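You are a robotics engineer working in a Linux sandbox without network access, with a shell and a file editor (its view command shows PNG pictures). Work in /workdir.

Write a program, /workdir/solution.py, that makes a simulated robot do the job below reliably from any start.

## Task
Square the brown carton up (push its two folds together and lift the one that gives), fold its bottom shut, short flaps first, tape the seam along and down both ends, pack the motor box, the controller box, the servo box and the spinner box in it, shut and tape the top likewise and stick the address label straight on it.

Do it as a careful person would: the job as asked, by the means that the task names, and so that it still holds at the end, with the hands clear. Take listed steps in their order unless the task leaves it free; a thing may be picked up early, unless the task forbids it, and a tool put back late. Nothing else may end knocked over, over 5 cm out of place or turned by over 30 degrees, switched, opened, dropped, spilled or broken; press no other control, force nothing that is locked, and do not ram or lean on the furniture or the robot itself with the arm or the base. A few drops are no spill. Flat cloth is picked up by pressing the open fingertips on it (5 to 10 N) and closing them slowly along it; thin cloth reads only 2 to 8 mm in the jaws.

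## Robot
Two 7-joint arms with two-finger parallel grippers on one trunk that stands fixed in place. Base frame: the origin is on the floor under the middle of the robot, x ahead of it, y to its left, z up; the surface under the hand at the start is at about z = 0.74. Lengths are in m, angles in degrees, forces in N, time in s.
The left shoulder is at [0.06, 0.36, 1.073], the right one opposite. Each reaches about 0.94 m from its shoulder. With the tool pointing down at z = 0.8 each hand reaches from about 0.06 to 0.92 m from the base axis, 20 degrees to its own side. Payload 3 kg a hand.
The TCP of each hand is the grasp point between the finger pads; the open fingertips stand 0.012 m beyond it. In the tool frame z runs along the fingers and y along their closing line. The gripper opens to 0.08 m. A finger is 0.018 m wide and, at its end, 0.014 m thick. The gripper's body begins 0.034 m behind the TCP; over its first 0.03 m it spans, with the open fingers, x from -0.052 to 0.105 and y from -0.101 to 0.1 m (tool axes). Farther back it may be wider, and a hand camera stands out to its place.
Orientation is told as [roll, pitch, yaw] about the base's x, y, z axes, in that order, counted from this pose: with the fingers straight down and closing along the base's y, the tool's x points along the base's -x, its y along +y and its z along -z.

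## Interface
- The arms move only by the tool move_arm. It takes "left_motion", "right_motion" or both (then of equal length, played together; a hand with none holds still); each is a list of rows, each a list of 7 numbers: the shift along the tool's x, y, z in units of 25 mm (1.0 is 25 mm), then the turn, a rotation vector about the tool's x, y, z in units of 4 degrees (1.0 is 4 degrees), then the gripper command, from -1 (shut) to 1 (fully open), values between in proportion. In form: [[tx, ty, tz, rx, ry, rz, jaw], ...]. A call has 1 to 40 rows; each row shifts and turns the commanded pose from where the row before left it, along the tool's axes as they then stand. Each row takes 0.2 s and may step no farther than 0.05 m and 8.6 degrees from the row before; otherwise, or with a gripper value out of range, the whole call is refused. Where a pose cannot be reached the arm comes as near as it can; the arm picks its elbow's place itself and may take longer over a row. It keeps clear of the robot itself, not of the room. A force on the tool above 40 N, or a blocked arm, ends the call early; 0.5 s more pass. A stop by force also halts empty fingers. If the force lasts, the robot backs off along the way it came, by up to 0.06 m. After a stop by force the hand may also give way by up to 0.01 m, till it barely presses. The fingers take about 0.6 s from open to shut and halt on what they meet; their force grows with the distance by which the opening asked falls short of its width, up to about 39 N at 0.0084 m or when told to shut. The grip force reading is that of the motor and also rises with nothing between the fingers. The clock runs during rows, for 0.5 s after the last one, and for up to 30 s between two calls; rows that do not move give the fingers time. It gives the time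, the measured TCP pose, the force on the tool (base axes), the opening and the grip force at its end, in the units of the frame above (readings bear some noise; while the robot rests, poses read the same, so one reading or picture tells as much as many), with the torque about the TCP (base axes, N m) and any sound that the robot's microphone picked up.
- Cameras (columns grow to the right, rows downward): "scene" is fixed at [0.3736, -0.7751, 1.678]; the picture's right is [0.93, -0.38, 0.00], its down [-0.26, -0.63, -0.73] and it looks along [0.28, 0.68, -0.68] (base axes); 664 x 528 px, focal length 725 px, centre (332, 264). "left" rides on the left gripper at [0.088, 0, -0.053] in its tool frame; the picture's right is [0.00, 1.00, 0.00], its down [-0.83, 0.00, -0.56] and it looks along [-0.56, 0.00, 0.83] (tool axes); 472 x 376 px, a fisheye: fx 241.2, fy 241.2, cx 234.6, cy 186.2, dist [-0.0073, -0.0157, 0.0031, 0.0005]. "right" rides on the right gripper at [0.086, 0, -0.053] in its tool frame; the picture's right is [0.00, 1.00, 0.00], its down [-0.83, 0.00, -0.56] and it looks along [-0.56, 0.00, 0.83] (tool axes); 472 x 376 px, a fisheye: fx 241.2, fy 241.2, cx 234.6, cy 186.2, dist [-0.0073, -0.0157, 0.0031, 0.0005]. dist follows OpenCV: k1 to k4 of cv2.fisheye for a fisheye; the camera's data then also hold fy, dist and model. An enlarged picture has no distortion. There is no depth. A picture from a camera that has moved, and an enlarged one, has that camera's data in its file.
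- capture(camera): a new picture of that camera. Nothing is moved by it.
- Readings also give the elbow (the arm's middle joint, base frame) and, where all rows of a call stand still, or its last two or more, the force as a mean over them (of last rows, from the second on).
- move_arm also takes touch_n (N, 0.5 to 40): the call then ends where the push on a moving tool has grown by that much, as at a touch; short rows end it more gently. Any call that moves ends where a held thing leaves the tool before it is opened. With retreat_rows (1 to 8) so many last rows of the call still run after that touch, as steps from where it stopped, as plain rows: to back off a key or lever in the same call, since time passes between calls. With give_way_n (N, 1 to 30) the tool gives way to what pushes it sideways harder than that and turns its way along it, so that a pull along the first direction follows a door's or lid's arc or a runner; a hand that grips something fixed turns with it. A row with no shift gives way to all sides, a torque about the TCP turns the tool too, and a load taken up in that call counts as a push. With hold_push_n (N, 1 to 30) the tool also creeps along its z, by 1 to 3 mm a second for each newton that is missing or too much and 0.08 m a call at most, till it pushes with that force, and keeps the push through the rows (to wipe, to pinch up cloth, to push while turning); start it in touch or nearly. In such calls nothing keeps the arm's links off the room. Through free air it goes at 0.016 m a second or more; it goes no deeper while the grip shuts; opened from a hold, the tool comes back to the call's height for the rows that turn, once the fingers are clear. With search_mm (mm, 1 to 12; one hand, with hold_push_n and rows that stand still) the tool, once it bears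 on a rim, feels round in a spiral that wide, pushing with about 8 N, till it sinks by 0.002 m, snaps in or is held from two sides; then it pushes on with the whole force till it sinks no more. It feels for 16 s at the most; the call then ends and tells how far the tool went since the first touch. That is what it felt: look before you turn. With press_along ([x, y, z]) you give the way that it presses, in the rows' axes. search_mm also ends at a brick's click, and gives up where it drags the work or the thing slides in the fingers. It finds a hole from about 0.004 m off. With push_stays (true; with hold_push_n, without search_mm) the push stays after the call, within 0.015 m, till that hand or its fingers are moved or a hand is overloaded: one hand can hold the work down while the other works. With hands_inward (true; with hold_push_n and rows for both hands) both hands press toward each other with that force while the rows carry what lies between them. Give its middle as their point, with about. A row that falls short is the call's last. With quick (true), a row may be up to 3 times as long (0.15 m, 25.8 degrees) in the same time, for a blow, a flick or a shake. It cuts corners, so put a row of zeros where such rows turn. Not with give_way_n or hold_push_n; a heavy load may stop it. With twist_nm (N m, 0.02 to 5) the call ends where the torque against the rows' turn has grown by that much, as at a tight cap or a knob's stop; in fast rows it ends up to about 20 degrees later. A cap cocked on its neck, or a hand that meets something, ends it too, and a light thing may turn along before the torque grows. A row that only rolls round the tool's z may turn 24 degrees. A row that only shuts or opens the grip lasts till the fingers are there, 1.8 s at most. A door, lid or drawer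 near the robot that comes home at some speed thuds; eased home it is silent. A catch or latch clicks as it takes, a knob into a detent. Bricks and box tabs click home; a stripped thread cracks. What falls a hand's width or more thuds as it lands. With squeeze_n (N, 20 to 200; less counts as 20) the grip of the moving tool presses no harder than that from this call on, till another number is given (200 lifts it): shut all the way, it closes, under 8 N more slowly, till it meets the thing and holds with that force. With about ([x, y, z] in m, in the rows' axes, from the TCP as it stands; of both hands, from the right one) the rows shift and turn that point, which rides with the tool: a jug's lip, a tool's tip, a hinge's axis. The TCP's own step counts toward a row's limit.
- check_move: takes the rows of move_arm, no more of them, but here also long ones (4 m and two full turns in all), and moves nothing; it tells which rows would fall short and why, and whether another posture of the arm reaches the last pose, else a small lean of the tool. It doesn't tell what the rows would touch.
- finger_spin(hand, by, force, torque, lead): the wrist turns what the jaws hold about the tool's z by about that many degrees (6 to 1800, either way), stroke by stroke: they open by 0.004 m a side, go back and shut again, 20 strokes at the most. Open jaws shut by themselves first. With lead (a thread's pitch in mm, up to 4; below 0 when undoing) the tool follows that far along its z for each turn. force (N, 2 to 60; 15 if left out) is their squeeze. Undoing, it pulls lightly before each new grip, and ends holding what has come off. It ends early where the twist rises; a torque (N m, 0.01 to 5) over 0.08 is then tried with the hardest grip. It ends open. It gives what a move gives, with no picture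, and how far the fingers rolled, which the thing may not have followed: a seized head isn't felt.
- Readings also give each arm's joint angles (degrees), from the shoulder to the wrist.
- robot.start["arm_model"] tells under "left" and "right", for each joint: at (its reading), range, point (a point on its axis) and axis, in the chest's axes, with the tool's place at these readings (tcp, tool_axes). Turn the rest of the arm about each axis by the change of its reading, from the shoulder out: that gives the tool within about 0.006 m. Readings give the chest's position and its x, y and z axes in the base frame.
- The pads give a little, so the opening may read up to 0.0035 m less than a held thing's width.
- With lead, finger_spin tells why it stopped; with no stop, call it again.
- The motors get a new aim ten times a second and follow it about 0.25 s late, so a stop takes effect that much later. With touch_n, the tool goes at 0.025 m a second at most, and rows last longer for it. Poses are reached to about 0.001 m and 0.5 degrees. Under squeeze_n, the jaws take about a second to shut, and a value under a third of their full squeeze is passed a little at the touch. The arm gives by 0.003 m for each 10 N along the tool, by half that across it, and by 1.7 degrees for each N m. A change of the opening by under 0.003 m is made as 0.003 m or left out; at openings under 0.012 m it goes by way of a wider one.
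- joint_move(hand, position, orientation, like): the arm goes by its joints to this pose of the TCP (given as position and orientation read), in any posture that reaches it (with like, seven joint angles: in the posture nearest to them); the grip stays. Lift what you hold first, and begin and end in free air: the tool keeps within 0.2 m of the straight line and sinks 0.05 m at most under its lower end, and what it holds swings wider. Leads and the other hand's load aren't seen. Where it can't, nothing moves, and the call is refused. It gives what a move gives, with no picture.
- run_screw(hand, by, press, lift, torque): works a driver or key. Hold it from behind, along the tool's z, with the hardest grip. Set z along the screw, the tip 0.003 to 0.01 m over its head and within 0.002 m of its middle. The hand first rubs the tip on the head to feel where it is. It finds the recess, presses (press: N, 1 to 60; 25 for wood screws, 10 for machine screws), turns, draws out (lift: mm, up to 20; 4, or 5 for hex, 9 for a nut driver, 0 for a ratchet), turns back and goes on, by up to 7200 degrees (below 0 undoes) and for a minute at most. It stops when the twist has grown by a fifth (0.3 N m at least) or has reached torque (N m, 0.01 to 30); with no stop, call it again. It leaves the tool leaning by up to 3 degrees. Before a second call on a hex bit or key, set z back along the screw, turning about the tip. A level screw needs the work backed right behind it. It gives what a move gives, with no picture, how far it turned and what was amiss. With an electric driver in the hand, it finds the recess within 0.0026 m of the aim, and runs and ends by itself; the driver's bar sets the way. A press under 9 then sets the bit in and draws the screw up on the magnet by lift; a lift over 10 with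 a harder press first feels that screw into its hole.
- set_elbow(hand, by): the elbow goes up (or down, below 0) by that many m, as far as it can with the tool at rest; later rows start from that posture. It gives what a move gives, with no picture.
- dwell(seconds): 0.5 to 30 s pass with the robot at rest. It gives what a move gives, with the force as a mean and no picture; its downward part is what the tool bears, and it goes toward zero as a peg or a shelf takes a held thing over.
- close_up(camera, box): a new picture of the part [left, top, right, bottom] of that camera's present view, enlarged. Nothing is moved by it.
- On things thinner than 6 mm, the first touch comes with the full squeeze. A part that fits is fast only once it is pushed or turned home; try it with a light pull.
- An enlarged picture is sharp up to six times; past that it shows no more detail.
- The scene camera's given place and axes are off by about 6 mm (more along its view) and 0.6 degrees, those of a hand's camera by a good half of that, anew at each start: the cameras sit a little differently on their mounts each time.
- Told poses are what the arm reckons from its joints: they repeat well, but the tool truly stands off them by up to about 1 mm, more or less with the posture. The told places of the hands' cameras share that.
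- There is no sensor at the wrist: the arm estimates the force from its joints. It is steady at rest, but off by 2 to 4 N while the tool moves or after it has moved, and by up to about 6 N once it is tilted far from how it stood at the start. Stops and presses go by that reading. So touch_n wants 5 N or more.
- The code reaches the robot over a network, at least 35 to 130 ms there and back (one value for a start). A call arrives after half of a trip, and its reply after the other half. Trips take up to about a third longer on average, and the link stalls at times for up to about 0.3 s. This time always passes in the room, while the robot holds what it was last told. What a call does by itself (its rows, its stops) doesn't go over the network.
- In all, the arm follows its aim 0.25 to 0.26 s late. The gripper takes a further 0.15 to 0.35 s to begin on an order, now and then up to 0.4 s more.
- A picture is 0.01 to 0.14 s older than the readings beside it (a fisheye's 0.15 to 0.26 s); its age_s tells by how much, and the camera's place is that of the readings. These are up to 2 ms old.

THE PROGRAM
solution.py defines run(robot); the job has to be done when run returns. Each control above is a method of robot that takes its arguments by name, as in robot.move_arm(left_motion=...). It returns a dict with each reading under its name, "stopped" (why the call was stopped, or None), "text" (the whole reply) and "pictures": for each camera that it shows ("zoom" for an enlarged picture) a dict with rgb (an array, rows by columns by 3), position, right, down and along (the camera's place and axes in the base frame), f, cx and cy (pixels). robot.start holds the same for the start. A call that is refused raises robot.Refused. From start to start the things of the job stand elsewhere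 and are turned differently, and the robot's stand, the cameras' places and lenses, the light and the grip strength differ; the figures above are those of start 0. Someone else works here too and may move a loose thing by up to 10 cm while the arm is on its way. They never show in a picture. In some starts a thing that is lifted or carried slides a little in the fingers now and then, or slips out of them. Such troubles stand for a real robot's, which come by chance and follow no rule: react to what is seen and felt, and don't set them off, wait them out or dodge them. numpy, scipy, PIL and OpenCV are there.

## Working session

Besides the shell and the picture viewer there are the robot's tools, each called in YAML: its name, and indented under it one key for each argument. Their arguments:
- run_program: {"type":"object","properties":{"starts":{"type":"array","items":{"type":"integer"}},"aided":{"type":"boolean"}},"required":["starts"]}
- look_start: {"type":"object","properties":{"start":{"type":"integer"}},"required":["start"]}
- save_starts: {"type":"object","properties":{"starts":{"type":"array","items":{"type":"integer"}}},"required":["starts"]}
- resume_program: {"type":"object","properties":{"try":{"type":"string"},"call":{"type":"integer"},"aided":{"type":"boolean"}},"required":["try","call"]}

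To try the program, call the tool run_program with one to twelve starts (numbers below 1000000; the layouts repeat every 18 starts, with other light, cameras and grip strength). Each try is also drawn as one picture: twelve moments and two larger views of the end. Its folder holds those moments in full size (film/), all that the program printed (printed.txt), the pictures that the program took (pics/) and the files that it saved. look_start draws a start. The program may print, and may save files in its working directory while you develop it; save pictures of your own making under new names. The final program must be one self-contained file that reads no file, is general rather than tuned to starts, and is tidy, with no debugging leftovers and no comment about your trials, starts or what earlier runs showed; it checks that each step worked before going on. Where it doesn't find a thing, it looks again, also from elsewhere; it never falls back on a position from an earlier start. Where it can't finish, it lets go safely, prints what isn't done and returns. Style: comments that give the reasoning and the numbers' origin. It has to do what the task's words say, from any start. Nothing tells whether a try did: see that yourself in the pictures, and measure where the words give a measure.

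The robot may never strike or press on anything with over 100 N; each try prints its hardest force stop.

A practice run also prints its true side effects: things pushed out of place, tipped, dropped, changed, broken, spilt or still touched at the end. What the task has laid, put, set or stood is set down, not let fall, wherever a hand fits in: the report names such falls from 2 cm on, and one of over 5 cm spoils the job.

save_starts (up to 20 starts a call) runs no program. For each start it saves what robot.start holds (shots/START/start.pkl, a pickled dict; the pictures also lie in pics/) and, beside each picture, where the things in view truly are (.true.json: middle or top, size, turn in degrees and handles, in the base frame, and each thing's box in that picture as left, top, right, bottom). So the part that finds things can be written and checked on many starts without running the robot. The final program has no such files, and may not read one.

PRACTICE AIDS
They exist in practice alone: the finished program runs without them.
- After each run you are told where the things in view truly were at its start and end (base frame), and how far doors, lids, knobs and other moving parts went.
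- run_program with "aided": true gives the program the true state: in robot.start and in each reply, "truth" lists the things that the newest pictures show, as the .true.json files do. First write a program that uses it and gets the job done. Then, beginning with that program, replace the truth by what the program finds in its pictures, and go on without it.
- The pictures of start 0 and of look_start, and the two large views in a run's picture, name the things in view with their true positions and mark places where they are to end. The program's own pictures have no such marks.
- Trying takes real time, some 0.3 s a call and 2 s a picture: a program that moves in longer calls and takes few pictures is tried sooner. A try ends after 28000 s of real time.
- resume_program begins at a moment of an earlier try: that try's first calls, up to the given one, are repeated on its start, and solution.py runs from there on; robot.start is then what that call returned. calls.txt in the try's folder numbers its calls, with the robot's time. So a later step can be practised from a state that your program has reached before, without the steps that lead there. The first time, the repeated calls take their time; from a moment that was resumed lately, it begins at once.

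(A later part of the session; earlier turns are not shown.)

```bash
cd /workdir && grep -n "^ *\[2[2-9][0-9]\]\|^spot\|^Trouble" runs/105_start55/log.txt | awk -F: '$1>215' | cut -c1-230 | head -100
```

```text
219:  [221]j L 553,44,1113 F-0,-2,2 w80 q19,1,9,113,18,60,-10  | 
220:  [222]j L 730,112,907 F0,-2,-0 w80 q18,47,0,70,7,74,16  | 
221:  [223]d  | 
222:spot servo box 0.99 [  0.685   0.104 121.583] err 1.0,-0.4,-0.4
223:  [225]j L 723,139,865 F0,-2,1 w80 q2,44,17,86,2,56,-30  | 
224:  [226]j L 703,134,869 F0,-1,0 w80 q-15,42,35,101,-5,38,-75  | 
225:  [227]m L 703,134,869 F-1,-1,1 w0  | 
226:  [228]d  | 
227:  [230]m L 702,111,804 F-0,-1,2 w0  | 
228:  [231]m L 702,104,787 F0,-1,0 w0  | 
229:  [232]m L 702,104,786 F1,-1,0 w0  | 
230:  [233]m L 702,104,785 F-0,-1,2 w0  | 
231:  [234]m L 702,104,785 F-1,-1,5 w0  | 
232:  [235]m L 525,133,784 F0,-1,1 w0  |  servo(534,125,755,y126,t0)
233:  [236]m L 413,168,784 F0,-1,1 w0  | 
234:[237]m L 412,186,847 F-0,-1,0 w0 q-65,20,79,162,-5,10,-72 STOP stopped in row 3 (left hand): the arm was blocked; the commanded pose is now the measured one the left forearm leant on something, up to 71 N | 
235:Trouble: stopped in row 3 (left hand): the arm was blocked; the commanded pose is now the measured one.
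236:[238]d  the left forearm leant on something, up to 6 N | 
237:[239]m L 412,186,848 F-0,-1,0 w0 q-65,20,79,162,-5,10,-72 STOP stopped in row 2 (left hand): the arm was blocked (forearm on something outside); the commanded pose is now the measured one the left forearm leant on something, u
238:[240]j L 421,213,900 F1,-2,0 w0 q-24,-13,51,159,14,28,-55  the left forearm leant on something, up to 5 N | 
239:  [241]j L 354,100,1124 F1,-0,1 w0 q22,-45,17,157,28,45,-35  | 
240:  [242]d  | 
241:  [244]j R 354,-193,1124 F1,-1,1 w80 q-16,-65,31,160,52,71,-66  | 
242:  [245]d  | 
244:  [247]j L 553,44,1112 F-0,-2,1 w0 q19,1,9,113,17,59,-10  | 
245:  [248]j L 731,111,907 F0,-2,2 w0 q18,47,0,69,7,74,16  | 
246:  [249]d  | 
247:spot servo box 0.00  
248:  [251]j R 427,-178,1169 F1,1,-0 w80 q-4,-28,16,132,31,82,-30  | 
249:  [252]j R 555,-241,1074 F-1,1,0 w80 q9,9,1,104,10,92,6  | 
250:  [253]d  | 
251:  [255]j R 612,-227,1115 F-0,-0,0 w80 q11,-2,2,116,3,60,11  | 
252:  [256]d  | 
253:  [258]j L 697,208,1034 F-0,-1,0 w0 q14,22,-2,94,6,67,10  | 
254:  [259]j L 612,296,1116 F0,-1,1 w0 q10,-4,-4,118,4,60,4  | 
255:  [260]d  | 
256:spot servo box 0.83 [  0.533   0.122 306.979] err 0.1,-3.1,1.0
257:  [262]j L 600,289,1062 F-1,-0,-0 w0 q12,-3,-3,125,-8,52,-41  | 
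258:  [263]j L 581,274,1012 F-1,-2,1 w0 q14,-2,-2,133,-20,44,-87  | 
259:  [264]j L 551,250,965 F-0,-2,-0 w0 q16,-2,-1,140,-31,36,-132  | 
260:  [265]j L 507,221,920 F1,-0,-0 w0 q18,-1,1,148,-42,28,-179  | 
261:  [266]j L 478,127,904 F0,-0,1 w0 q-4,3,30,148,-48,17,-198  | 
262:  [267]d  | 
263:spot servo box 0.00  
264:  [269]j R 594,-280,1074 F1,1,0 w80 q6,15,-1,95,9,96,2  | 
265:  [270]d  | 
266:  [272]j R 651,-267,1115 F0,0,0 w80 q8,4,-0,109,4,62,6  | 
267:  [273]d  | 
268:  [275]j L 541,426,965 F1,-1,-0 w0 q-26,-6,19,148,-74,23,-190  | 
269:  [276]j L 588,439,1011 F0,-1,-0 w0 q-25,-4,20,139,-54,33,-142  | 
270:  [277]j L 615,431,1046 F-1,-1,0 w0 q-24,-2,21,129,-34,42,-95  | 
271:  [278]j L 636,397,1078 F-0,-1,-0 w0 q-22,1,21,119,-16,52,-47  | 
272:  [279]j L 652,337,1115 F-0,-1,-0 w0 q-2,3,3,110,4,62,-0  | 
273:  [280]d  | 
274:spot servo box 0.82 [  0.532   0.124 123.172] err -1.3,-1.2,-2.8
275:  [282]j L 610,189,875 F-0,-1,1 w0 q5,33,4,102,29,73,-14  | 
276:  [283]d  | 
277:spot servo box 0.85 [  0.535   0.123 304.722] err 1.7,-2.1,-1.3
278:  [285]j L 584,181,852 F-1,-1,1 w0 q-12,28,25,118,18,48,-48  | 
279:  [286]j L 552,152,870 F-0,-2,2 w0 q-29,23,48,135,7,23,-80  | 
280:  [287]m L 552,152,868 F0,-1,1 w0  | 
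281:  [288]d  | 
282:  [290]m L 551,128,803 F0,-2,1 w0  | 
283:  [291]m L 551,121,787 F0,-1,1 w0  | 
284:  [292]m L 552,122,784 F-0,-1,3 w0  | 
285:  [293]m L 552,122,784 F-0,-1,5 w0  | 
286:  [294]m L 552,122,784 F-1,-1,7 w0  | 
287:  [295]m L 413,169,784 F-0,-0,12 w0  |  servo(397,171,755,y128,t0)
288:[296]m L 413,192,855 F-1,-2,1 w0 q-71,19,85,162,-0,11,-77 STOP stopped in row 3 (left hand): the arm was blocked; the commanded pose is now the measured one the left forearm leant on something, up to 78 N | 
289:Trouble: stopped in row 3 (left hand): the arm was blocked; the commanded pose is now the measured one.
290:[297]d  the left forearm leant on something, up to 16 N | 
291:[298]m L 412,192,856 F0,-0,1 w0 q-72,19,86,162,-0,12,-76 STOP stopped in row 2 (left hand): the arm was blocked (forearm on something outside); the commanded pose is now the measured one the left forearm leant on something, up
292:[299]j L 416,218,895 F-0,-1,-0 w0 q-26,-13,52,160,15,28,-56  the left forearm leant on something, up to 7 N | 
302:spot servo box 0.00  
310:spot servo box 0.00  
315:spot servo box 0.00  
324:spot servo box 0.00  
327:spot servo box 0.00  
334:spot servo box 0.00  
335:Trouble: the servo box is not to be found.
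347:spot servo box 0.00  
355:spot servo box 0.00  
362:spot servo box 0.00  
373:spot servo box 0.00  
376:spot servo box 0.00  
383:spot servo box 0.00  
384:Trouble: the servo box is not to be found.
396:spot servo box 0.00  
404:spot servo box 0.00  
409:spot servo box 0.00  
418:spot servo box 0.00  
421:spot servo box 0.00  
428:spot servo box 0.00  
429:Trouble: the servo box is not to be found.
440:spot servo box 0.00  
448:spot servo box 0.00  
453:spot servo box 0.00  
463:spot servo box 0.00  
466:spot servo box 0.00  
473:spot servo box 0.00  
```

View /workdir/runs/105_start55/film.png

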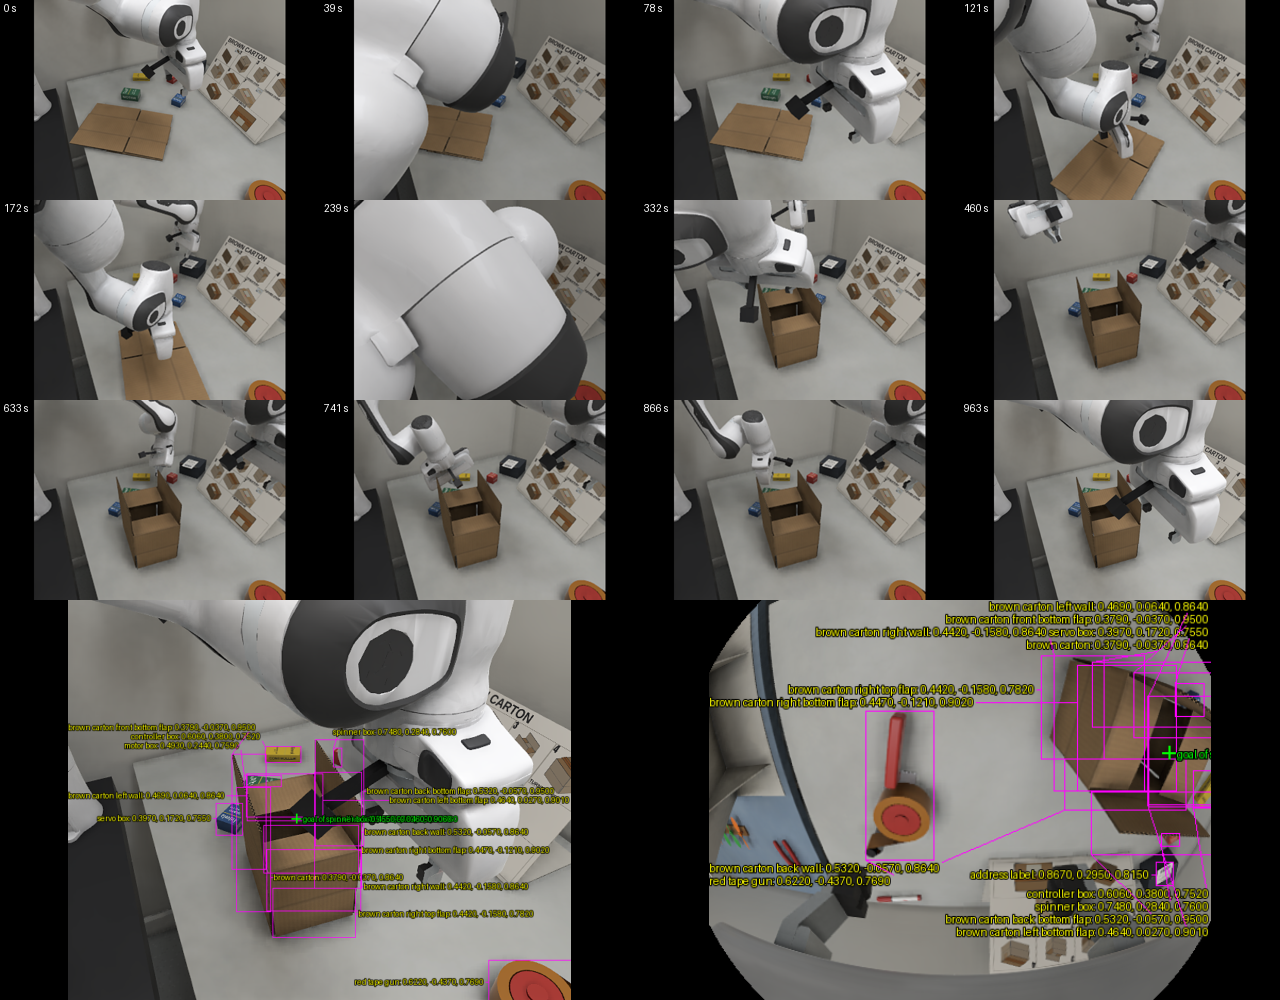

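```bash
cd /workdir && cat src/6_job.py | sed -n 760,980p
```

```text
        grip, lean = handiest(body.centre + above * Z, heading(body.R[:, 0]), (0, 25, -25))
        # Taken leaning, it meets the table up to 8 mm sooner or later.
        down, _ = handiest(vec(*home[:2], TABLE + height / 2 + above - 0.008), home[2], [lean])
        arms.begin('left', [backed(grip, 0.08), grip], ['carton'])
        arms.go('left', grip, step=0.004, touch_n=8)
        arms.jaws('left', 0, squeeze_n=25)
        self.held['left'] = Held(name, min(arms.width('left'), width), home, down)
        arms.load['left'] = vec([0, 0, 0, 0.05])
        self.lift('left', backed(grip, 0.1))
        self.put_back('left')

    def pack(self, name):
        arms, eyes, slot, colour = self.arms, self.eyes, SLOTS[name], BOXES[name].colour
        arms.park('right')
        # If it has slipped out of the fingers on its way, it may have fallen on a flap or in.
        if name in self.homes:
            picture = eyes.look('left', top_face(self.carton).mean((0, 1)), 0.2, 0.3)
            if body := on_flap(picture, self.carton, name):
                self.bring_back(name, body)
            elif shows_inside(picture, self.carton, colour):
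                return eyes.forget(name)
        self.take_box(name)
        carton = self.carton
        foot = CARTON_FLOOR + (eyes.sizes[slot.below][2] if slot.below else 0)
        final = shifted(box_pose(slot, foot, eyes.sizes[name][2], 0), slot.y * Y)
        # It passes the rim 15 mm nearer the middle, where nothing is in its way yet.
        outward = np.sign(slot.y) * Y
        stroke = at(carton.place, [shifted(final, (carton.rim + FLAP + 0.03 - foot) * Z - 0.015 * outward),
                                   shifted(final, (carton.rim - 0.01 - foot) * Z - 0.015 * outward),
                                   raised(final, carton.rim - 0.013 - foot), final])
        arms.begin('left', stroke, ['carton'])
        self.check_hold('left')
        arms.go('left', stroke[1], step=0.015)
        arms.go('left', stroke[2], step=0.005)
        # If it catches on the other stack, it has to keep closer to its wall.
        for closer in (0, 0.003, 0.006, 0.009):
            if closer:
                arms.nudge('left', 0.004 * Z)
                arms.nudge('left', 0.003 * turn(Z, carton.place[2]) @ outward)
            if self.lower('left', at(carton.place, [shifted(final, closer * outward)])[0]) < 0.012:
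                break
        else:
            raise Trouble(f'the {name} does not go down to its place')
        arms.jaws('left', min(self.held['left'].width + 0.016, OPEN))
        self.released('left')
        arms.go('left', stroke[0]._replace(jaw=None), step=0.02)
        if not shows_inside(eyes.glance('left'), carton, colour):
            raise Trouble(f'the {name} is not in the carton')

    def straighten(self):
        """Packing shifts the carton by a centimetre or so; any more is undone for the gun's sake."""
        self.look_at_carton()
        self.lead_to_site(0.025, 5)

    # ---- the label ----

    def peel_label(self):
        arms, eyes = self.arms, self.eyes
        arms.park('right')
        place = eyes.locate('label', 'left')
        options = []
        for side in (1, -1):
            approach, peel = (at(place, part) for part in peel_stroke(side))
            gap = arms.gap(arms.swept('left', approach), ('label', 'feeder'))
            merit = min(arms.choose('left', approach + peel, ['label'])[0], gap / ROOM,
                        arms.choose('left', sum(stick_stroke(self.carton, side), []), ['carton'])[0])
            options.append((merit, side, approach, peel))
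        _, side, approach, peel = highest(options)
        arms.begin('left', approach + peel, ['label'])
        arms.go('left', *approach[1:3], step=0.02)
        arms.go('left', approach[3], step=0.005)
        # From here on the label counts as in the hand: its glue keeps it there whatever happens.
        self.label_side = side
        arms.go('left', peel[0]._replace(jaw=0.012), step=0.003)
        arms.jaws('left', 0, squeeze_n=20)
        arms.go('left', peel[1], step=0.003)
        arms.go('left', *peel[2:], step=0.006)

    def stick_label(self):
        arms, eyes = self.arms, self.eyes
        if not self.label_side:
            self.peel_label()
        elif self.label_is_on():
            return
        # If it has come away from the carton again, it clings to the lower finger.
        arms.jaws('left', 0)
        down, free = stick_stroke(self.carton, self.label_side)
        arms.load['left'] = vec([0, 0, 0.035, 0.035], [0, 0, 0.065, 0.035])
        eyes.forget('label')
        arms.begin('left', down + free, ['carton'])
        arms.go('left', down[1], step=0.02)
        slid = eyes.label_in_hand(self.carton, self.label_side)
        if slid is not None:
            down, free = stick_stroke(self.carton, self.label_side, slid)
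        elif self.tried:
            self.label_side, arms.load['left'] = None, np.empty((0, 4))
            raise Trouble('the label is not in the fingers')
        arms.go('left', *down[2:4], step=0.01)
        arms.go('left', *down[4:], step=0.005)
        arms.load['left'] = np.empty((0, 4))
        arms.go('left', free[0])
        arms.wait(1)
        arms.go('left', free[1], step=0.004)
        arms.go('left', free[2], step=0.01)
        arms.park('right')
        if not self.label_is_on():
            raise Trouble('the label is not on the carton')

    def label_is_on(self):
        self.label = self.eyes.label_on(self.carton, vec(0, LABEL_ASIDE, 0))
        return self.label is not None

    def press_label(self):
        """Press each third of the label home, and see that it lies straight."""
        arms, carton = self.arms, self.carton
        if self.tried and not self.label_is_on():
            raise Trouble('the label is not on the carton')
        spots = at(carton.place, at(self.label, [fingertips(vec(x, 0, top_of(carton)), DOWN, 0.02)
                                                 for x in (0.03, 0, -0.03)]))
        arms.begin('left', [raised(spots[0], 0.06)] + spots, ['carton'])
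        for spot in spots:
            arms.go('left', raised(spot, 0.015))
            arms.go('left', raised(spot, 0.003), step=0.006)
            arms.press('left', -Z, 9, 0.015)
            arms.nudge('left', 0.02 * Z, step=0.01)
        arms.nudge('left', 0.06 * Z)
        if not self.label_is_on():
            raise Trouble('the label has come off')
        if abs(self.label[2]) > 5:
            print(f'The label lies askew by {abs(self.label[2]):.0f} degrees.')

    def hands_clear(self):
        for hand in SIDE:
            self.arms.park(hand)

    def steps(self):
        """The job in its order, as (what it is called, how it is done)."""
        return [('look round', self.survey),
                ('square the carton up', self.square_up),
                ('stand it up', self.stand_up),
                ("fold the bottom's short flaps", self.fold_short_flaps),
                ('turn it to the gun', self.bring_to_taping_site),
                ("fold the bottom's long flaps", self.fold_long_flaps),
                ('tape the bottom', self.tape),
                ('turn it over', self.turn_over),
                ('spread the top flaps', self.spread_long_flaps),
                *[(f'pack the {name}', lambda name=name: self.pack(name)) for name in SLOTS],
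                ('set the packed carton straight', self.straighten),
                ("fold the top's short flaps", self.fold_short_flaps),
                ("fold the top's long flaps", self.fold_long_flaps),
                ('tape the top', self.tape),
                ('put the gun in its place', self.tidy_gun),
                ('stick the label on', self.stick_label),
                ('press the label down', self.press_label),
                ('take the hands clear', self.hands_clear)]

    # ---- when a step goes wrong ----

    def back_off(self):
        """Lift both hands out of whatever they were at, and put back a box or the gun."""
        arms = self.arms
        arms.wait(1)   # fingers that have lost their load are still closing
        # The right hand first: tape may have to tear, while the left still holds the carton.
        for hand in ('right', 'left'):
            with suppress(Trouble):
                if hand in self.held:
                    self.check_hold(hand)
            # 0.98 m is a hand's length above the carton's open flaps; 0.1 m of free tape tears.
            rise = max(0.98 - arms.aim[hand].p[2], 0.13 if hand == 'right' and hand in self.held else 0)
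            if rise > 0:
                with suppress(Trouble):
                    arms.nudge(hand, rise * Z, step=0.012)
        for hand in list(self.held):
            self.put_back(hand)

    def attempt(self, step):
        """Do a step. After any trouble, back off, see how the carton stands and begin it anew."""
        for self.tried in range(ATTEMPTS):
            try:
                if self.tried:
                    self.back_off()
                    if self.carton:
                        self.look_at_carton()
                return step()
            except Trouble as trouble:
                print(f'Trouble: {trouble}.')
        raise Trouble(f'{ATTEMPTS} attempts have failed')

    def set_down(self):
        """What could not be put back is lowered from the resting hand till it bears, and left there."""
        for hand in list(self.held):
            pose = self.arms.aim[hand]
            self.lower(hand, raised(pose, TABLE + 0.025 - pose.p[2]))
            self.arms.jaws(hand, OPEN)
            self.released(hand)
            self.arms.go(hand, pose._replace(jaw=OPEN))

    def let_go(self):
        for action in (self.back_off, self.hands_clear, self.set_down):
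            with suppress(Trouble):
                action()


def run(robot):
    job = Job(robot)
    steps = job.steps()
    for index, (what, step) in enumerate(steps):
        try:
            job.attempt(step)
        except Trouble as trouble:
            print(f'Cannot {what}: {trouble}. Not done:', '; '.join(name for name, _ in steps[index:]))
            job.let_go()
            return
    print('The carton is packed, taped and labelled.')
```

```bash
cd /workdir && cat src/2_arms.py
```

```text
# ======================================================================================
# The arms
# ======================================================================================

# Joint ranges and link offsets, as robot.start["arm_model"] gives them. Each offset leads
# from a joint to the next (the last to the TCP), in the axes of the link between them.
RANGES = vec([-164, 164], [-99, 99], [-164, 164], [6, 174], [-164, 164], [-33, 179], [-209, 119])
LINKS = vec([0, 0, 0], [0, 0, 0.316], [0.0825, 0, 0], [-0.0825, 0, 0.384], [0, 0, 0],
            [-0.088, 0, 0.107], [0, 0, 0.1])
SHOULDERS = {hand: vec(0.06, 0.36 * side, 1.073) for hand, side in SIDE.items()}

# Spheres that cover the right arm's links, sized from its pictures: link, x, y, z, radius.
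# The left arm is its mirror image. Link 7 stands for the tool frame. The first five, up to
# the elbow, are the upper arm.
LINK_SPHERES = vec(
    [1, 0, 0, 0.12, 0.065], [1, 0, 0, 0.21, 0.065], [2, 0.02, 0.02, -0.02, 0.07],
    [3, 0, 0.05, 0, 0.065], [3, 0, -0.05, 0, 0.065], [3, -0.06, -0.02, 0.05, 0.065],
    [3, -0.0825, 0, 0.12, 0.06], [4, 0, 0, -0.2, 0.06], [4, 0, 0.055, -0.14, 0.045],
    [4, 0, 0.08, -0.07, 0.045], [4, 0, 0.075, 0, 0.06], [5, 0, -0.005, 0, 0.06],
    [5, -0.088, 0, 0.01, 0.055], [5, -0.07, 0, -0.035, 0.055], [7, 0, 0, -0.14, 0.048],
    [7, 0.045, 0.045, -0.128, 0.038])
UPPER_ARM = 5
# The same for the gripper's body, the block behind it and its camera (tool frame).
HAND_SPHERES = vec(
    *[[0, y, z, 0.023] for y in np.linspace(-0.08, 0.08, 7) for z in (-0.055, -0.086)],
    [-0.032, 0.012, -0.063, 0.023], [-0.032, -0.012, -0.063, 0.023],
    [0.052, 0, -0.078, 0.02], [0.092, 0, -0.066, 0.019])

FLIGHT_GAP = 0.025   # room kept in free flight: covers the spheres' and the sighting errors
STIFFNESS = 3000     # N/m of an arm along its tool, from the robot's description
LEVER = 0.3          # m that one radian counts as, where turns and shifts are weighed together


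def hand_spheres(jaw):
    """x, y, z, radius of the spheres that cover a hand with this opening (tool frame)."""
    fingers = [[0, side * (jaw / 2 + out), z, radius] for side in (1, -1)
               for out, z, radius in ((0.007, 0.003, 0.009), (0.014, -0.02, 0.014))]
    return np.vstack([HAND_SPHERES, fingers])


def carried(spheres, pose):
    """Spheres given in a pose's own axes, in the base frame."""
    return np.column_stack([pose.p + spheres[:, :3] @ pose.R.T, spheres[:, 3]])


def chain(hand, q):
    """Origins (n, 8, 3) and axes (n, 8, 3, 3) of the seven links and the tool, for postures q."""
    count = len(q)
    origins, axes = np.empty((count, 8, 3)), np.empty((count, 8, 3, 3))
    p, R = np.tile(SHOULDERS[hand], (count, 1)), np.tile(np.eye(3), (count, 1, 1))
    cosines, sines = cos(q)[..., None], sin(q)[..., None]
    for i in range(7):
        # Odd joints bend about y; even ones roll about z, in mirrored sense on the two arms.
        a, b, s = (2, 0, sines[:, i]) if i % 2 else (0, 1, -SIDE[hand] * sines[:, i])
        first, second = R[..., a].copy(), R[..., b].copy()
        R[..., a] = cosines[:, i] * first + s * second
        R[..., b] = cosines[:, i] * second - s * first
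        origins[:, i], axes[:, i] = p, R
        p = p + R @ LINKS[i]
    origins[:, 7], axes[:, 7] = p, R
    return origins, axes


def jacobian(hand, origins, axes):
    joints = np.where((np.arange(7) % 2 == 1)[:, None], axes[:, :7, :, 1],
                      -SIDE[hand] * axes[:, :7, :, 2])
    shifts = np.cross(joints, origins[:, 7:] - origins[:, :7])
    return np.swapaxes(np.concatenate([shifts, LEVER * joints], -1), 1, 2)


def pursue(hand, q, pose, rounds):
    """Move postures q to a pose by least joint motion, as the arm itself does along rows.

    Returns the new postures and by how much each misses the pose."""
    for i in range(rounds + 1):
        origins, axes = chain(hand, q)
        swing = Rotation.from_matrix(pose.R @ np.swapaxes(axes[:, 7], 1, 2)).as_rotvec()
        miss = np.hstack([pose.p - origins[:, 7], LEVER * swing])
        if i == rounds:
            return q, np.linalg.norm(miss, axis=1)
        J = jacobian(hand, origins, axes)
        Jt = np.swapaxes(J, 1, 2)
        dq = np.degrees(Jt @ np.linalg.solve(J @ Jt + 1e-4 * np.eye(6), miss[..., None]))[..., 0]
        q = np.clip(q + dq / np.maximum(1, np.abs(dq).max(1, keepdims=True) / 25), *RANGES.T)


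class Arms:
    """Drives the two arms and keeps them off what is known of the room."""

    def __init__(self, robot):
        self.robot = robot
        self.reading = robot.start
        self.random = np.random.default_rng(0)
        # The robot keeps its commanded pose between calls, and with it any preload.
        self.aim = {hand: self.pose(hand)._replace(jaw=OPEN) for hand in SIDE}
        self.load = {hand: np.empty((0, 4)) for hand in SIDE}   # spheres of what a hand holds
        self.room = {'table': Block(vec(0.7, 0, TABLE - 0.5), np.eye(3), vec(1, 1.5, 0.5)),
                     'mast': upright_block(-0.08, 0, 0, (0.16, 0.16, 1.2))}
        for hand, shoulder in SHOULDERS.items():
            self.room[hand + ' column'] = upright_block(*shoulder[:2], 0, (0.15, 0.15, 0.36))

    # ---- readings ----

    def pose(self, hand):
        R = Rotation.from_euler('xyz', self.reading[hand + '_orientation'], degrees=True)
        return Pose(vec(*self.reading[hand + '_position']), R.as_matrix() @ DOWN, self.width(hand))

    def width(self, hand):
        return self.reading[hand + '_gripper_width']

    def force(self, hand):
        return vec(*self.reading[hand + '_wrist_force'])

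    def joints(self, hand):
        return vec(*self.reading[hand + '_joint angles'])

    def call(self, control, **arguments):
        reply = getattr(self.robot, control)(**arguments)
        if 'left_position' in reply:
            self.reading = reply
        return reply

    def wait(self, seconds):
        self.call('dwell', seconds=seconds)

    def settle(self, hand):
        """After a stop the robot's commanded pose is wherever the hand has come to be."""
        self.aim[hand] = self.pose(hand)._replace(jaw=self.aim[hand].jaw)

    # ---- straight motion ----

    def move(self, ways, step=0.04, swing=8, **options):
        """Take hands through their lists of poses, in step with each other.

        step and swing bound a row of 0.2 s. Returns whether the touch asked for in the
        options ended the motion; any other stop raises Trouble."""
        rows = {hand: [self.aim[hand]] for hand in ways}
        for goals in zip(*ways.values()):
            count = max(steps_between(rows[hand][-1], goal, step, swing)
                        for hand, goal in zip(ways, goals))
            for hand, goal in zip(ways, goals):
                rows[hand] += between(rows[hand][-1], goal, count)
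        for first in range(0, len(rows[hand]) - 1, 40):
            motions = {}
            for hand, poses in rows.items():
                part = poses[first:first + 41]
                motions[hand + '_motion'] = [
                    [*map(float, a.R.T @ (b.p - a.p) / 0.025),
                     *map(float, turn_between(a.R, b.R) / 4),
                     float(np.clip(2 * b.jaw / OPEN - 1, -1, 1))] for a, b in zip(part, part[1:])]
            try:
                reply = self.call('move_arm', **motions, **options)
            except self.robot.Refused as refusal:
                raise Trouble(f'a motion was refused: {refusal}') from None
            why = reply['stopped'] or ('out of reach' in reply['text'] and 'out of reach')
            for hand, poses in rows.items():
                self.aim[hand] = poses[first:first + 41][-1]
                if why or 'hold_push_n' in options:
                    self.settle(hand)
            if why and 'touch_n' in options and 'changed by' in why:
                return True
            if why:
                raise Trouble(why)
        return False

    def go(self, hand, *poses, **options):
        return self.move({hand: poses}, **options)

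    def nudge(self, hand, by, **options):
        return self.go(hand, shifted(self.aim[hand], by), **options)

    def jaws(self, hand, opening, **options):
        self.go(hand, self.aim[hand]._replace(jaw=opening), **options)

    def press(self, hand, way, force, reach):
        """Creep from free air along a unit vector, reach m at most, till the push is force.

        Single readings at rest are steadier than the robot's own touch stop, and gentler."""
        start, free = self.aim[hand].p, self.force(hand)
        while (missing := force - (free - self.force(hand)) @ way) > 1.5:
            if (self.aim[hand].p - start) @ way > reach:
                raise Trouble(f'the {hand} hand feels nothing where it should press')
            self.nudge(hand, way * min(missing / STIFFNESS, 0.003))

    def rub(self, hand, by, step, way, force, free):
        """Shift a hand while the robot keeps it pressed along a unit vector.

        The robot goes by its own reading, so the error that it had in free air is added."""
        self.nudge(hand, by, step=step, hold_push_n=float(max(force - free @ way, 1)),
                   press_along=(way @ self.aim[hand].R).tolist())

    # ---- what a posture would touch ----

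    def tool_spheres(self, hand, jaw=None):
        own = hand_spheres(self.width(hand) if jaw is None else jaw)
        return np.vstack([own, self.load[hand]])

    def body(self, hand, q):
        """Centres (n, spheres, 3) and radii of the links, then the hand, in postures q."""
        tool = self.tool_spheres(hand)
        links = np.r_[LINK_SPHERES[:, 0].astype(int), [7] * len(tool)]
        spheres = np.vstack([LINK_SPHERES[:, 1:] * vec(1, -SIDE[hand], 1, 1), tool])
        origins, axes = chain(hand, q)
        centres = origins[:, links] + np.einsum('nsij,sj->nsi', axes[:, links], spheres[:, :3])
        return centres, spheres[:, 3]

    def blocks(self, ignore=()):
        return [block for name, block in self.room.items() if not name.startswith(tuple(ignore))]

    def own_gap(self, centres, radii):
        """Gap between the hand with its load and the same arm's upper part."""
        hand = len(LINK_SPHERES) - 2
        return sphere_gap(centres[:, :UPPER_ARM], radii[:UPPER_ARM], centres[:, hand:], radii[hand:])

    def flight_gap(self, hand, q):
        """Least gap of the whole arm, in each posture, to the room and to the other arm."""
        centres, radii = self.body(hand, q)
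        other = self.body(OTHER[hand], self.joints(OTHER[hand])[None])
        return np.min([clearance(self.blocks(), centres[:, 2:], radii[2:]),
                       sphere_gap(centres, radii, *other) - 0.01,
                       self.own_gap(centres, radii)], axis=0)

    def swept(self, hand, poses):
        """The spheres (n, 4) of a hand and its load in all of these poses."""
        return np.vstack([carried(self.tool_spheres(hand, pose.jaw), pose) for pose in poses])

    def gap(self, spheres, ignore=()):
        """Least gap of spheres (n, 4) to the things not ignored."""
        return float(clearance(self.blocks(ignore), spheres[:, :3], spheres[:, 3]))

    # ---- choosing postures ----

    def postures(self, hand, stroke, ignore=()):
        """Postures in which a stroke (a list of poses) can be begun, with a merit for each.

        Each is followed through the stroke as the arm would. Merit 1 means ample room to
        joint limits, singularities and obstacles; under 0, the stroke cannot be made.
        Returns merits (n) and the postures at the stroke's poses (n, poses, 7), best first."""
        reach = stroke[0].p - SHOULDERS[hand]
        natural = vec(-SIDE[hand] * heading(reach), 25, 0, 110, 0, 60, -45)
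        seeds = natural + vec(70, 50, 90, 45, 135, 45, 150) * self.random.uniform(-1, 1, (120, 7))
        q, miss = pursue(hand, np.vstack([self.joints(hand), seeds]), stroke[0], 25)
        path, at_poses = [q[miss < 5e-4]], [0]
        for a, b in zip(stroke, stroke[1:]):
            for pose in between(a, b, steps_between(a, b, 0.04, 12)):
                if len(path[-1]):
                    q, miss = pursue(hand, path[-1], pose, 3)
                    path = [earlier[miss < 0.002] for earlier in path + [q]]
            at_poses.append(len(path) - 1)
        path = np.stack(path, 1)
        if not len(path):
            return np.empty(0), path
        q = path.reshape(-1, 7)
        centres, radii = self.body(hand, q)
        links = slice(2, len(LINK_SPHERES))
        J = jacobian(hand, *chain(hand, q))
        margins = np.stack([
            (np.minimum(q - RANGES[:, 0], RANGES[:, 1] - q).min(1) - 1) / 14,
            (140 - q[:, 5]) / 15,     # bent back farther, the hand's camera meets the forearm
            np.sqrt(np.linalg.eigvalsh(J @ np.swapaxes(J, 1, 2))[:, 0].clip(0)) / 0.07,
            clearance(self.blocks(ignore), centres[:, links], radii[links]) / 0.04,
            self.own_gap(centres, radii) / 0.04], -1).reshape(len(path), -1, 5).min(1).clip(max=1)
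        # Among equals, take what is near the present posture and keeps the elbow high.
        detour = np.abs(path[:, 0] - self.joints(hand)).mean(1) + np.abs(path[:, 0, 2]) / 3
        merits = margins.min(1) * (0.7 + 0.3 * margins.mean(1)) * np.exp(-detour / 600)
        order = np.argsort(-merits)
        return merits[order], path[order][:, at_poses]

    def apart(self, hand, paths, other_paths):
        """Least gap (n, m) between the arms for each pairing of their paths of postures."""
        def spheres(arm, q):
            moments = np.linspace(0, q.shape[1] - 1, 12).round().astype(int)
            centres, radii = self.body(arm, q[:, moments].reshape(-1, 7))
            return centres.reshape(len(q), 12, -1, 3), radii
        (a, a_radii), (b, b_radii) = spheres(hand, paths), spheres(OTHER[hand], other_paths)
        return sphere_gap(a[:, None], a_radii, b[None], b_radii).min(-1)

    def choose(self, hand, stroke, ignore=(), alone=False):
        """The best merit and starting posture for one arm's stroke while the other stays."""
        merits, paths = self.postures(hand, stroke, ignore)
        if not len(merits):
            return -1.0, None
        if not alone:
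            gaps = self.apart(hand, paths, self.joints(OTHER[hand])[None, None])[:, 0]
            merits = np.minimum(merits, (gaps - 0.01) / 0.05 + 0.01 * merits)
        return merits.max(), paths[merits.argmax(), 0]

    def begin(self, hand, stroke, ignore=()):
        """Bring a hand to the first pose of a stroke, in a posture that lasts to its end."""
        merit, q = self.choose(hand, stroke, ignore)
        if merit <= 0:
            raise Trouble(f'the {hand} arm has no posture for its next stroke')
        self.fly(hand, q)
        self.arrive({hand: stroke})

    def arrive(self, strokes):
        """Make up the last millimetres after a flight, and give the fingers time to get there."""
        self.move({hand: [stroke[0]] * 3 for hand, stroke in strokes.items()})

    def choose_both(self, strokes, ignore=()):
        """The best merit and starting postures for strokes that the two arms make together."""
        found = [self.postures(hand, strokes[hand], ignore) for hand in SIDE]
        if not all(len(merits) for merits, _ in found):
            return -1.0, None
        (left_merits, left), (right_merits, right) = [(m[:24], p[:24]) for m, p in found]
        own = np.minimum.outer(left_merits, right_merits)
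        merits = (np.minimum(own, (self.apart('left', left, right) + 0.005) / 0.06)
                  + 0.02 * own * np.add.outer(left_merits, right_merits).clip(0))
        i, j = np.unravel_index(merits.argmax(), merits.shape)
        return merits[i, j], {'left': left[i, 0], 'right': right[j, 0]}

    def begin_both(self, strokes, ignore=()):
        merit, goals = self.choose_both(strokes, ignore)
        if merit <= 0:
            raise Trouble('the arms have no postures for their next stroke')
        # The arm whose goal is freer goes first; the other makes way if it has to.
        first = max(SIDE, key=lambda hand: self.flight_gap(hand, goals[hand][None])[0])
        if self.flight_gap(first, goals[first][None])[0] < 0.01:
            self.park(OTHER[first])
        for hand in (first, OTHER[first]):
            self.fly(hand, goals[hand])
        self.arrive(strokes)

    def park(self, hand):
        """High above the table's near corner, out of the other arm's way."""
        self.begin(hand, [Pose(vec(0.45, 0.33 * SIDE[hand], 1.1), DOWN)])

    # ---- free flight ----

    def route(self, hand, start, goal):
        """Postures joined by straight, free joint motions (two random trees, then shortcuts)."""
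        ends = self.flight_gap(hand, np.array([start, goal]))

        def free(a, b):
            q = np.linspace(a, b, int(np.abs(b - a).max() / 2.5) + 2)
            # Close to an end that is itself tight, it is enough not to come any nearer.
            allowed = np.minimum(*[gap - 0.002 + 0.0006 * np.abs(q - end).max(1)
                                   for gap, end in zip(ends, (start, goal))])
            return (self.flight_gap(hand, q) > allowed.clip(max=FLIGHT_GAP)).all()

        if free(start, goal):
            return [start, goal]
        trees = [[[start]], [[goal]]]     # each node is kept as its way from the root
        for attempt in range(2500):
            own, far = trees[attempt % 2], trees[1 - attempt % 2]
            target = start + (goal - start) * self.random.uniform()
            target = target + self.random.normal(0, 25 + attempt / 20, 7)
            target = np.clip(target, RANGES[:, 0] + 5, RANGES[:, 1] - 5)
            way = min(own, key=lambda nodes: np.abs(nodes[-1] - target).sum())
            stride = target - way[-1]
            node = way[-1] + stride * min(1, self.random.uniform(10, 45) / np.abs(stride).max())
            if not free(way[-1], node):
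                continue
            own.append(way + [node])
            rest = min(far, key=lambda nodes: np.abs(nodes[-1] - node).sum())
            if free(node, rest[-1]):
                nodes = (own[-1] + rest[::-1])[::-1 if attempt % 2 else 1]
                short, i = [start], 0
                while i < len(nodes) - 1:
                    i = next(j for j in range(len(nodes) - 1, i, -1)
                             if j == i + 1 or free(nodes[i], nodes[j]))
                    short.append(nodes[i])
                return short
        raise Trouble(f'the {hand} arm finds no free way')

    def fly(self, hand, goal):
        """Go to a posture by joint moves, each so short that the robot has no choice of path.

        Where the robot refuses one, the rest is planned anew, in shorter strides."""
        for stride in (50, 25, 12):
            nodes = self.route(hand, self.joints(hand), goal)
            with suppress(self.robot.Refused):
                for a, b in zip(nodes, nodes[1:]):
                    for q in np.linspace(a, b, int(np.ceil(np.abs(b - a).max() / stride)) + 1)[1:]:
                        self.take_posture(hand, q)
                return
        raise Trouble(f'the robot refuses the way of the {hand} arm')

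    def take_posture(self, hand, q):
        origins, axes = chain(hand, q[None])
        angles = Rotation.from_matrix(axes[0, 7] @ DOWN).as_euler('xyz', degrees=True)
        reply = self.call('joint_move', hand=hand, position=origins[0, 7].tolist(),
                          orientation=angles.tolist(), like=q.tolist())
        self.settle(hand)
        if reply['stopped']:
            raise Trouble(reply['stopped'])
```

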